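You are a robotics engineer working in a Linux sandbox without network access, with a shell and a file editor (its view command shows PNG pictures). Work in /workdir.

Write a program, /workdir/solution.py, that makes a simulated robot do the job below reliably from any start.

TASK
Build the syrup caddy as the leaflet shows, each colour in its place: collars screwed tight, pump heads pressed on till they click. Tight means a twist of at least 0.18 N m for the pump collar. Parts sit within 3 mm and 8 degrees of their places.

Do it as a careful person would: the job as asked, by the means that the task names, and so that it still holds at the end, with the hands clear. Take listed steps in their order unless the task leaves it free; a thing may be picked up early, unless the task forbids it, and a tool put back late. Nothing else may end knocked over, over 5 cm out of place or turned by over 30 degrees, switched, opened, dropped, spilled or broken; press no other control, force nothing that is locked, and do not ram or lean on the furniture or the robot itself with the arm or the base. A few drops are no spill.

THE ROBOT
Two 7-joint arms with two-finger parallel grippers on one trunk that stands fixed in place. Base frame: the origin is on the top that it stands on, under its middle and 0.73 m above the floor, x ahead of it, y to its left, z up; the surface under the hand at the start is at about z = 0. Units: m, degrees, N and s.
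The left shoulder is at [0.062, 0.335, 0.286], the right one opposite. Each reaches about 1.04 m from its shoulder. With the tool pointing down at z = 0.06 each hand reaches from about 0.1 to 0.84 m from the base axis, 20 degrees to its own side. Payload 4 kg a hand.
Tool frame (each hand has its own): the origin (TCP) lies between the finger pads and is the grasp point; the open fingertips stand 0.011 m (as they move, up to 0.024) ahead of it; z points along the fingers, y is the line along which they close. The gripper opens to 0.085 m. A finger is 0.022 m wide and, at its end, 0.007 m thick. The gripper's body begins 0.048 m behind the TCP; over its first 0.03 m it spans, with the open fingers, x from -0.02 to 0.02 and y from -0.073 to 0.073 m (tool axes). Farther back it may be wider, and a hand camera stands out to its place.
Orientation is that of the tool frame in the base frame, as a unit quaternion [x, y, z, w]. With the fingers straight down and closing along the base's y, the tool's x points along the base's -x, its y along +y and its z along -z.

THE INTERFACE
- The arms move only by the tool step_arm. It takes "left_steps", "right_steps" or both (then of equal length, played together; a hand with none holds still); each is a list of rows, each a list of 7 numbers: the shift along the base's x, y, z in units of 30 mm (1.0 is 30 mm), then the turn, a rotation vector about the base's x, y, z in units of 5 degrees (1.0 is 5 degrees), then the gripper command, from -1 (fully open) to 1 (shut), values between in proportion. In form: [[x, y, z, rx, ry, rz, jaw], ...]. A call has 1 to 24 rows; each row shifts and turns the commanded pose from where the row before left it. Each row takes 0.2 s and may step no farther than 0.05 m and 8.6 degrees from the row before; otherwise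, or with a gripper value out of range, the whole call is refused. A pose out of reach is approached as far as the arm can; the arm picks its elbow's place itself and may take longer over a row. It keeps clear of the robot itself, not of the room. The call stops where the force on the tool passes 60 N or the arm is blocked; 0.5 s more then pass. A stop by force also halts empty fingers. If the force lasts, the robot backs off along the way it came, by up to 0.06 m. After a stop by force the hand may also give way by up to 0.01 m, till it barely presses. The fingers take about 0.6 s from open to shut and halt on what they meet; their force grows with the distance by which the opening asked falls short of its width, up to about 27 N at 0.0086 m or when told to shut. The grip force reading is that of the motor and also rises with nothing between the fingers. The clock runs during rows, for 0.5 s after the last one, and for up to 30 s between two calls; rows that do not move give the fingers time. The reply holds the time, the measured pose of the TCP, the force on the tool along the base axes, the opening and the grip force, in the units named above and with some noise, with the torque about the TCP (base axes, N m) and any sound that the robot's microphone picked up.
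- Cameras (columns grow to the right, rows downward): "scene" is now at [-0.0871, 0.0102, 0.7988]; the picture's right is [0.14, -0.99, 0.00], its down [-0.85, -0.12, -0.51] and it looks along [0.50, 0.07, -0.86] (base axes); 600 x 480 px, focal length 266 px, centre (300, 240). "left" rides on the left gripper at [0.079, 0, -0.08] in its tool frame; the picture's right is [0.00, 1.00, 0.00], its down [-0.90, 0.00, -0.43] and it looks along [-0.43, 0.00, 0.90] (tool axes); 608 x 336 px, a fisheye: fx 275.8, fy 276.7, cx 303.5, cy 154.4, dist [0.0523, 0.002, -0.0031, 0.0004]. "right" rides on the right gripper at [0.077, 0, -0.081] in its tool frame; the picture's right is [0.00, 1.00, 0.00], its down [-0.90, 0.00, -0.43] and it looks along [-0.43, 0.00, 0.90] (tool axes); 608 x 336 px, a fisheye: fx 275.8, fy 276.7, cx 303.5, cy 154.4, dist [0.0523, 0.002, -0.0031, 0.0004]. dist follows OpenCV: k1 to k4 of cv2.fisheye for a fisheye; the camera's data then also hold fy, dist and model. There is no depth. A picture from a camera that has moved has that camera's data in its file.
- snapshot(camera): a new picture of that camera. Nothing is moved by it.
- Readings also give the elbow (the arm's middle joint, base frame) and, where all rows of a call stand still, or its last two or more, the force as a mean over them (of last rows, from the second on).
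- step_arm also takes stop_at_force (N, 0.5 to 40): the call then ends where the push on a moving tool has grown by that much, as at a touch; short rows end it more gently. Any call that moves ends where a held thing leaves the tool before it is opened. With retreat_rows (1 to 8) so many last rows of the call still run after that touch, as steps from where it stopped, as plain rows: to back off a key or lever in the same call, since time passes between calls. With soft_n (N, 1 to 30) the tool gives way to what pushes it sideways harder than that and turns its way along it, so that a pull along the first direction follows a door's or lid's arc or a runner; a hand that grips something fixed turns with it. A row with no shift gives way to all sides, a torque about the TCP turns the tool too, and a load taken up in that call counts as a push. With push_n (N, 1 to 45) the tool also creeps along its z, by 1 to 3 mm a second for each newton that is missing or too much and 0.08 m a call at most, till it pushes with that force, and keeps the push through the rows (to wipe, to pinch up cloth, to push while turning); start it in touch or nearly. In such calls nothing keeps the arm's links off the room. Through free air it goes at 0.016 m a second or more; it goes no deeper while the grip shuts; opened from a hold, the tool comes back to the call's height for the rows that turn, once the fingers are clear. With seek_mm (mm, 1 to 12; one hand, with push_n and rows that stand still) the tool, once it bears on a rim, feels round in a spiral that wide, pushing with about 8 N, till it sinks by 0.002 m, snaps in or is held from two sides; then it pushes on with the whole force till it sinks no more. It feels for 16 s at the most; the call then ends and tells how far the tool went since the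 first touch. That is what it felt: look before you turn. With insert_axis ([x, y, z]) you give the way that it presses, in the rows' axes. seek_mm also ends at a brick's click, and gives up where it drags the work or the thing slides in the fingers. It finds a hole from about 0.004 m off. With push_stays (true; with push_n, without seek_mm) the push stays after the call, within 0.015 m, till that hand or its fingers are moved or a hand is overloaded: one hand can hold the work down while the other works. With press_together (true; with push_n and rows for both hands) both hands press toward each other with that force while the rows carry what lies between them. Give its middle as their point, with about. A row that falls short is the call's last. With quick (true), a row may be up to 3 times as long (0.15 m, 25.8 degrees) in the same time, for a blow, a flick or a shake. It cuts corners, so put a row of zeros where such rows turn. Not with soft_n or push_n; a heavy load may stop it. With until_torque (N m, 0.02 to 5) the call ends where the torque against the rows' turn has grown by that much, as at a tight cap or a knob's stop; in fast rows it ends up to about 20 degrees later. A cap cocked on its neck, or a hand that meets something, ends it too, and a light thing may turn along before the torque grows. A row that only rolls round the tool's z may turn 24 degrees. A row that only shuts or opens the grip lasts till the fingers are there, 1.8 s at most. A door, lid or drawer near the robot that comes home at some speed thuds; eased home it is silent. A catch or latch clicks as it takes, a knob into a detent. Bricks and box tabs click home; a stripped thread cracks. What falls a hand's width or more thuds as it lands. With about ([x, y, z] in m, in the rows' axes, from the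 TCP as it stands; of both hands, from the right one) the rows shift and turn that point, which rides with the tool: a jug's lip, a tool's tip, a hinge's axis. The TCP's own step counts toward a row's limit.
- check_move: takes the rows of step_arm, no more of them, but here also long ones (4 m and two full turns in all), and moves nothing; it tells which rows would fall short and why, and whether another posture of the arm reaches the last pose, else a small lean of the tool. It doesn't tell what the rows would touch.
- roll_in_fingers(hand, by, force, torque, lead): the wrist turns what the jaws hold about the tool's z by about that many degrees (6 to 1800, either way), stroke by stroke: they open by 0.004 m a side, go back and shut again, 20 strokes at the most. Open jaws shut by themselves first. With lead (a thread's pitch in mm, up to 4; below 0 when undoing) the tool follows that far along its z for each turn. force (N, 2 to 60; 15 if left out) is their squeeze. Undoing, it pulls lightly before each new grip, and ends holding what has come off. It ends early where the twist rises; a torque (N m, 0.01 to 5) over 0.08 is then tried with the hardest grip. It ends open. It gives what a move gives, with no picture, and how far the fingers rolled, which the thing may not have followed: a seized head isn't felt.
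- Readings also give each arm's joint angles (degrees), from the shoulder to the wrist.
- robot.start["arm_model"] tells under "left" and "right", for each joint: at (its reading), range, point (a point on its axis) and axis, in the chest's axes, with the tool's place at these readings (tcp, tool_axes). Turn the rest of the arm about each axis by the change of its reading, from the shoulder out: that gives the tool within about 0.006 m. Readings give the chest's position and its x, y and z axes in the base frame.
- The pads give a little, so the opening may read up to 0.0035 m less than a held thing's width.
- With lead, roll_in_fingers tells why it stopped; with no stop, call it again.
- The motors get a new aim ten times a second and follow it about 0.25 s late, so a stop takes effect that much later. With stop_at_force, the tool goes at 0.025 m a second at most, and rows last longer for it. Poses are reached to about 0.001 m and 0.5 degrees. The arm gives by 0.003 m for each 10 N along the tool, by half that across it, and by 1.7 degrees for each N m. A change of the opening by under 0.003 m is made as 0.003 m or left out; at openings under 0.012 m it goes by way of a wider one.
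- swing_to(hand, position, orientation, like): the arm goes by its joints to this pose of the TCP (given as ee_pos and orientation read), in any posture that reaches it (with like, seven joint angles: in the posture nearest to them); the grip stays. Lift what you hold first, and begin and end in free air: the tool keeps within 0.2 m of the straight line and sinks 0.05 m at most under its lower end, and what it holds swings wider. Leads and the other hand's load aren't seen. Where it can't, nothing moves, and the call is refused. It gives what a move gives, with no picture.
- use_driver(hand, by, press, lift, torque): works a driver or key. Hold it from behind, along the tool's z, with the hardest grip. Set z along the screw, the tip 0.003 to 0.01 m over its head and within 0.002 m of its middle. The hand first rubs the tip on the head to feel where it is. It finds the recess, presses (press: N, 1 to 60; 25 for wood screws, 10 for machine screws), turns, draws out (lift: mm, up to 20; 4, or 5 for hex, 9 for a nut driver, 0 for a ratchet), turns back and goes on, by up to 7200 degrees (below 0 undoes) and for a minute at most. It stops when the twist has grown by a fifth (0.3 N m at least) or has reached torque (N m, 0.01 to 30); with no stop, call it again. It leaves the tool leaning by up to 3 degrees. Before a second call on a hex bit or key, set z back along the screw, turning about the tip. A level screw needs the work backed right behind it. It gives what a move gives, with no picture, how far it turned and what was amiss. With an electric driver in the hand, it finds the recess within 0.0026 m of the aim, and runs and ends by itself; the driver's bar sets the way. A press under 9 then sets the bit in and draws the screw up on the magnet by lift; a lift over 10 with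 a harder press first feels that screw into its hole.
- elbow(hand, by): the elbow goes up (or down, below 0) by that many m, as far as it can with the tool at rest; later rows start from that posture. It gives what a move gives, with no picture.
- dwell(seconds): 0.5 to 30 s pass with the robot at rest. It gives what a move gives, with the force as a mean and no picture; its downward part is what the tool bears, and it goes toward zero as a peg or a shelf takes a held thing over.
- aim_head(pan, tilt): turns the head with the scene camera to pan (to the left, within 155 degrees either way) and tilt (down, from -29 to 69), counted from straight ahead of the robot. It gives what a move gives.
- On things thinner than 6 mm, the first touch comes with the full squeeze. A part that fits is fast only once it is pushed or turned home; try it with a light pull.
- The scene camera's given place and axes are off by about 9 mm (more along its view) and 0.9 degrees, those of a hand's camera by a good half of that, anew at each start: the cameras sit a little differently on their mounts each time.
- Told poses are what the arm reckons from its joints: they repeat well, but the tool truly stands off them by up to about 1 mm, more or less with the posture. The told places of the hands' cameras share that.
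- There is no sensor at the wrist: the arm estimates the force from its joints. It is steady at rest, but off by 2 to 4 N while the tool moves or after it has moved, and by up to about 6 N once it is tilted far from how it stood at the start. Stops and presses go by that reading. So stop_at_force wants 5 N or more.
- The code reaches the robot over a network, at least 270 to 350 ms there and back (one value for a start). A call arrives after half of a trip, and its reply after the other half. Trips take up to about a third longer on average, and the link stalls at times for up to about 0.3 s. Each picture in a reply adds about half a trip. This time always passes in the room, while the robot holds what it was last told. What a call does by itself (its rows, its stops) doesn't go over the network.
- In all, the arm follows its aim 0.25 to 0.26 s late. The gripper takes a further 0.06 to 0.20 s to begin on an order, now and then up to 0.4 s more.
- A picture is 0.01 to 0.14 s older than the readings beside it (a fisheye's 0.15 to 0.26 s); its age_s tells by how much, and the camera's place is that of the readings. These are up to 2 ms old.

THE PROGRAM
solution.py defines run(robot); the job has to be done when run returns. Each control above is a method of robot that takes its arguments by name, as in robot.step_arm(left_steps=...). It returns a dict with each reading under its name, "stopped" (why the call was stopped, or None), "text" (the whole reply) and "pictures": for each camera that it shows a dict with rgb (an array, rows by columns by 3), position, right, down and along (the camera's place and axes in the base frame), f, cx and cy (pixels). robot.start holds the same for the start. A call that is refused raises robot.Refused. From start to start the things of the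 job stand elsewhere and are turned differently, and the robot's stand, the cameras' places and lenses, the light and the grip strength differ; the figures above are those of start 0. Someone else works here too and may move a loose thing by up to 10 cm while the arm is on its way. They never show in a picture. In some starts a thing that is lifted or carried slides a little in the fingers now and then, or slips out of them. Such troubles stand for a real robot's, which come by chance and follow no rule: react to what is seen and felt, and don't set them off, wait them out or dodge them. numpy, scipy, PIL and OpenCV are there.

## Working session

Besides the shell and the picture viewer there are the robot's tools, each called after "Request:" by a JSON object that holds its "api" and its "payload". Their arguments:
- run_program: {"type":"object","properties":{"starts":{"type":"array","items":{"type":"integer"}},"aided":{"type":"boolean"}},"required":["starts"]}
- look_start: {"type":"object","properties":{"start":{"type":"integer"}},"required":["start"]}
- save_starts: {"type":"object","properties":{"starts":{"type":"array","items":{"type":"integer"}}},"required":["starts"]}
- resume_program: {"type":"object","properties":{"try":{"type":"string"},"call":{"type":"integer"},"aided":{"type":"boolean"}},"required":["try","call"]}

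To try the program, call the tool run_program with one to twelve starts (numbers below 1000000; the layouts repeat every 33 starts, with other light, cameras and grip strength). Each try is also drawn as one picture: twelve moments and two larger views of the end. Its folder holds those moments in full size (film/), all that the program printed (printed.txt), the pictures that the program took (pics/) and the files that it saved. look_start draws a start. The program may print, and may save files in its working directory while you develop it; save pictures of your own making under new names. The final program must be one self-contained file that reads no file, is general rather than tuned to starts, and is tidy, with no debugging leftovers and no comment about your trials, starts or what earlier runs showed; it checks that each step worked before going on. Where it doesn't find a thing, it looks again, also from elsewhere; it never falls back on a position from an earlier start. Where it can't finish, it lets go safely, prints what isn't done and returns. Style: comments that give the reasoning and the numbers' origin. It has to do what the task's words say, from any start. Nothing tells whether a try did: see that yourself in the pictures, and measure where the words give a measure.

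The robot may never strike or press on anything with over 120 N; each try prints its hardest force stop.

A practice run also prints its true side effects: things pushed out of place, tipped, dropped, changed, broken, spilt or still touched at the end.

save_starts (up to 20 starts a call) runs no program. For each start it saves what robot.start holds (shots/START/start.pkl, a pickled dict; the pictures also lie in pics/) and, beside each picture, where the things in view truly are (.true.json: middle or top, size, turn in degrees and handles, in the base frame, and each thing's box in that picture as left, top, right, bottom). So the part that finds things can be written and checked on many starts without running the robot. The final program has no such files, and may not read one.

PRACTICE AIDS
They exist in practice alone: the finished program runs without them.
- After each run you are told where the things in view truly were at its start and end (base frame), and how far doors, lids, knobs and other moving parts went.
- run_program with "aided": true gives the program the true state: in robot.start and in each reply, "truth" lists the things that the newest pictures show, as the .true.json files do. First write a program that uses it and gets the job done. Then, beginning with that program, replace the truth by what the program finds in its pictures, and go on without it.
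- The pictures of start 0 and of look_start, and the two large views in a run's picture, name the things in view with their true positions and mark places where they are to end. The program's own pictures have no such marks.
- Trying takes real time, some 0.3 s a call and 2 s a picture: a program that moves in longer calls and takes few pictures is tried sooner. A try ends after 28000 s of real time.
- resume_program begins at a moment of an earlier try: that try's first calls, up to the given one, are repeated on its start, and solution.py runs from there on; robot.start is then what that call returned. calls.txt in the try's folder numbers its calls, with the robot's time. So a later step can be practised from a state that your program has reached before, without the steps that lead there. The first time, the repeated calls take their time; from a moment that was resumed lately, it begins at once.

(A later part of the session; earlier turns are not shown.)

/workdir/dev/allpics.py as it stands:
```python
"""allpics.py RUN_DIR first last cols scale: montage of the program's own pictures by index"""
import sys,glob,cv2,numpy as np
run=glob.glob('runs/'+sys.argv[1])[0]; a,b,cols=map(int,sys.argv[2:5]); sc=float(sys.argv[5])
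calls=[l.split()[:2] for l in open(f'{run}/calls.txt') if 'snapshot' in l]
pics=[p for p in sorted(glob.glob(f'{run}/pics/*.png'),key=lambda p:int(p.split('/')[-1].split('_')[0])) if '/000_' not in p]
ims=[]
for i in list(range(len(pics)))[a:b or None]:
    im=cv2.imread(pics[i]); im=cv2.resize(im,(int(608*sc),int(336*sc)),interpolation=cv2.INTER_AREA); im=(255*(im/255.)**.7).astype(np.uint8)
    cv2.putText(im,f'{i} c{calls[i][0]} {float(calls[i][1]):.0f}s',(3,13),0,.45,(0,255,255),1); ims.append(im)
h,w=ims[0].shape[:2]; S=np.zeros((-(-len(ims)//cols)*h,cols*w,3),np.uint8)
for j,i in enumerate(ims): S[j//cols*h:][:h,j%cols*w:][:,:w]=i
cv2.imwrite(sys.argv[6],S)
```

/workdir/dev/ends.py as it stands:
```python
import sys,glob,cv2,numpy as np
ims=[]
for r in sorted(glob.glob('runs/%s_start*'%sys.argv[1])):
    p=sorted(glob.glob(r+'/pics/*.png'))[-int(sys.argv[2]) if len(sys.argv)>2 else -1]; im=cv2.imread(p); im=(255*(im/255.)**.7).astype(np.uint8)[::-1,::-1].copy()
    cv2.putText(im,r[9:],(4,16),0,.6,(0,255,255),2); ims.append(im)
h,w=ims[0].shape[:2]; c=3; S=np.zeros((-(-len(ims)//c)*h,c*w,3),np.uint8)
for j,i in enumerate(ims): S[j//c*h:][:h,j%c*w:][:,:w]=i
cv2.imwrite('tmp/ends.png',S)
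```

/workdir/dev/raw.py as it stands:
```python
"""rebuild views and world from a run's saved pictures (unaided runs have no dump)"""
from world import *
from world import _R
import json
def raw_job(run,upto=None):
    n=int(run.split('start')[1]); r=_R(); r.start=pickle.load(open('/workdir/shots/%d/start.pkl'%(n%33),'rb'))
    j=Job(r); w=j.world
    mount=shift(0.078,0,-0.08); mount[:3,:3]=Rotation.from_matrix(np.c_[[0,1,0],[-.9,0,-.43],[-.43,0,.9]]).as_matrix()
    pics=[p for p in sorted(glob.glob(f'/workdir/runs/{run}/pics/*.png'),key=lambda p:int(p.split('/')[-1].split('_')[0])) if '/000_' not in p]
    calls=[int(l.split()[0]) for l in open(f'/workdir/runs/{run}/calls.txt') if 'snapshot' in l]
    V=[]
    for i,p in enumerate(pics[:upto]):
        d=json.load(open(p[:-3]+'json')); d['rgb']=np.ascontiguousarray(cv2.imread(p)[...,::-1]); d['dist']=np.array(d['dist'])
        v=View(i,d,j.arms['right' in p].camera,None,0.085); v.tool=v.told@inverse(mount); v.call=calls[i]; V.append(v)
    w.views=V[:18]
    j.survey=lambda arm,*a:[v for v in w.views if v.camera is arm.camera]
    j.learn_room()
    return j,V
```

```bash
cd /workdir; python3 dev/ends.py 050 3; cd dev; python3 leaf.py 050; cd ..; echo; cmp solution.py runs/050_start286/solution.py && echo same; python3 dev/allpics.py 050_start286 -58 -4 6 0.45 tmp/a286.png; python3 dev/allpics.py 050_start278 36 54 6 0.45 tmp/a278.png
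```

```text
start275 0.96; start276 0.89; start277 0.86; start278 0.82; start279 0.95; start280 0.95; start281 0.94; start282 0.94; start283 0.85; start284 0.94; start285 0.96; start286 0.91; 
same
```

View /workdir/tmp/ends.png

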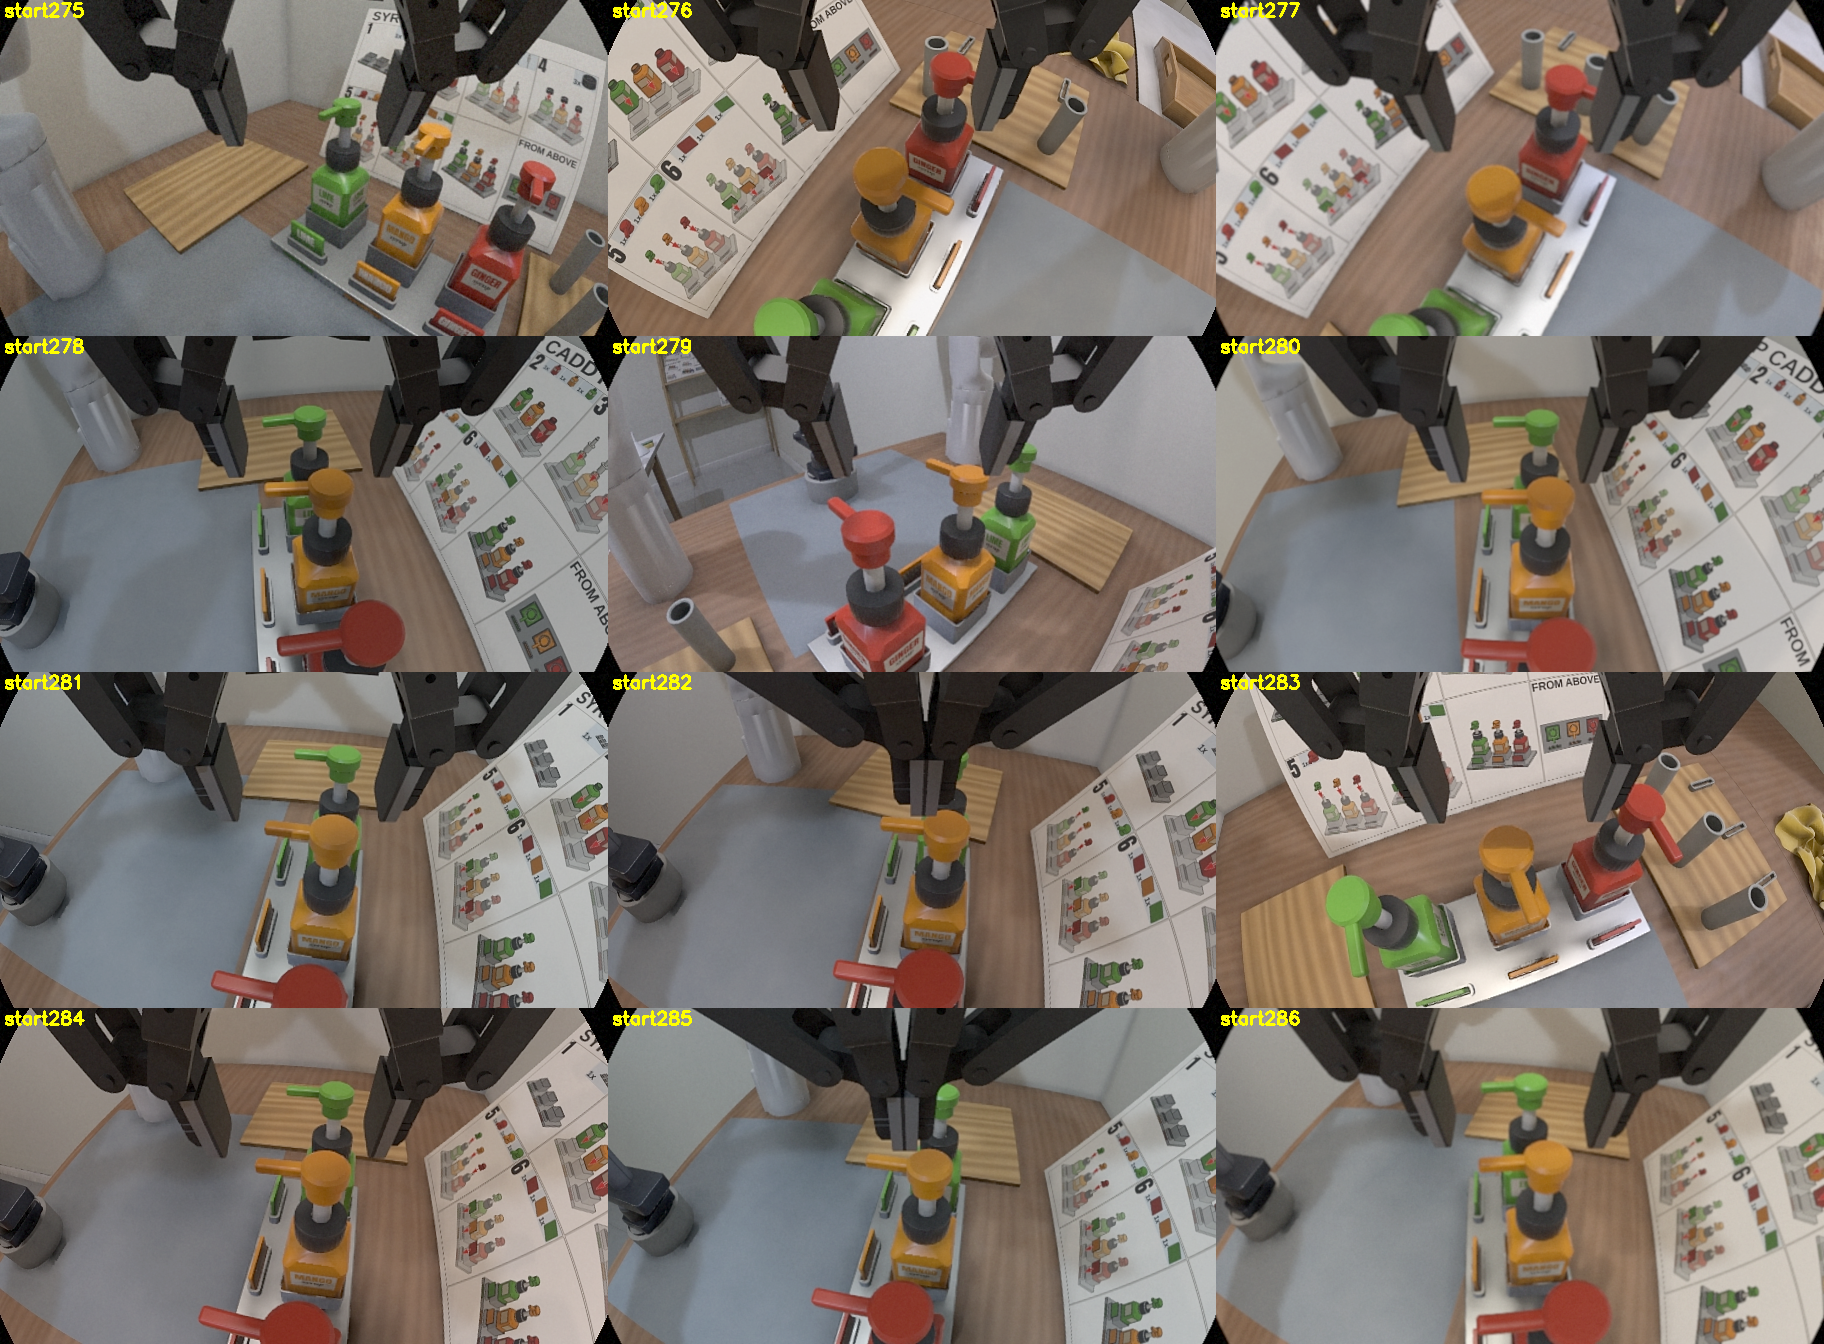

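View /workdir/tmp/a286.png

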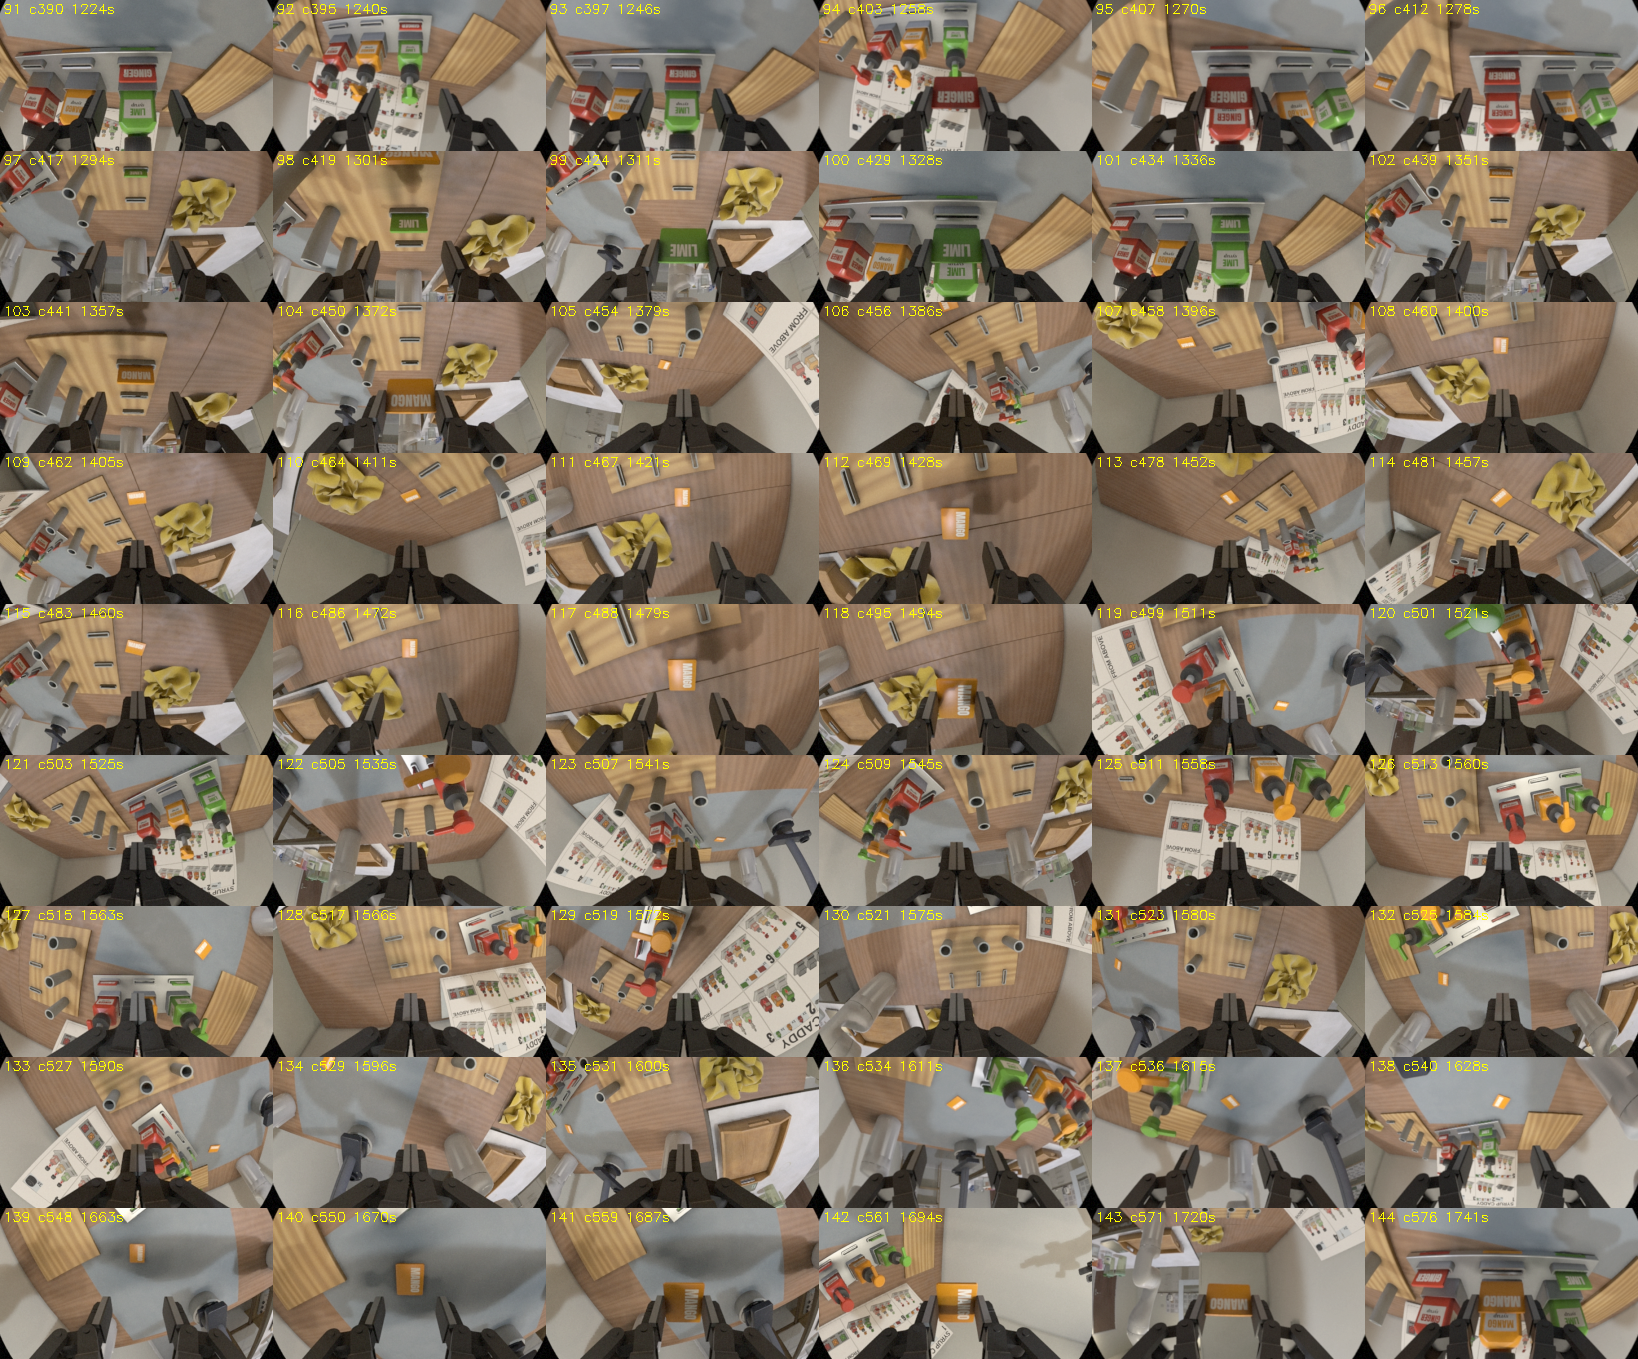

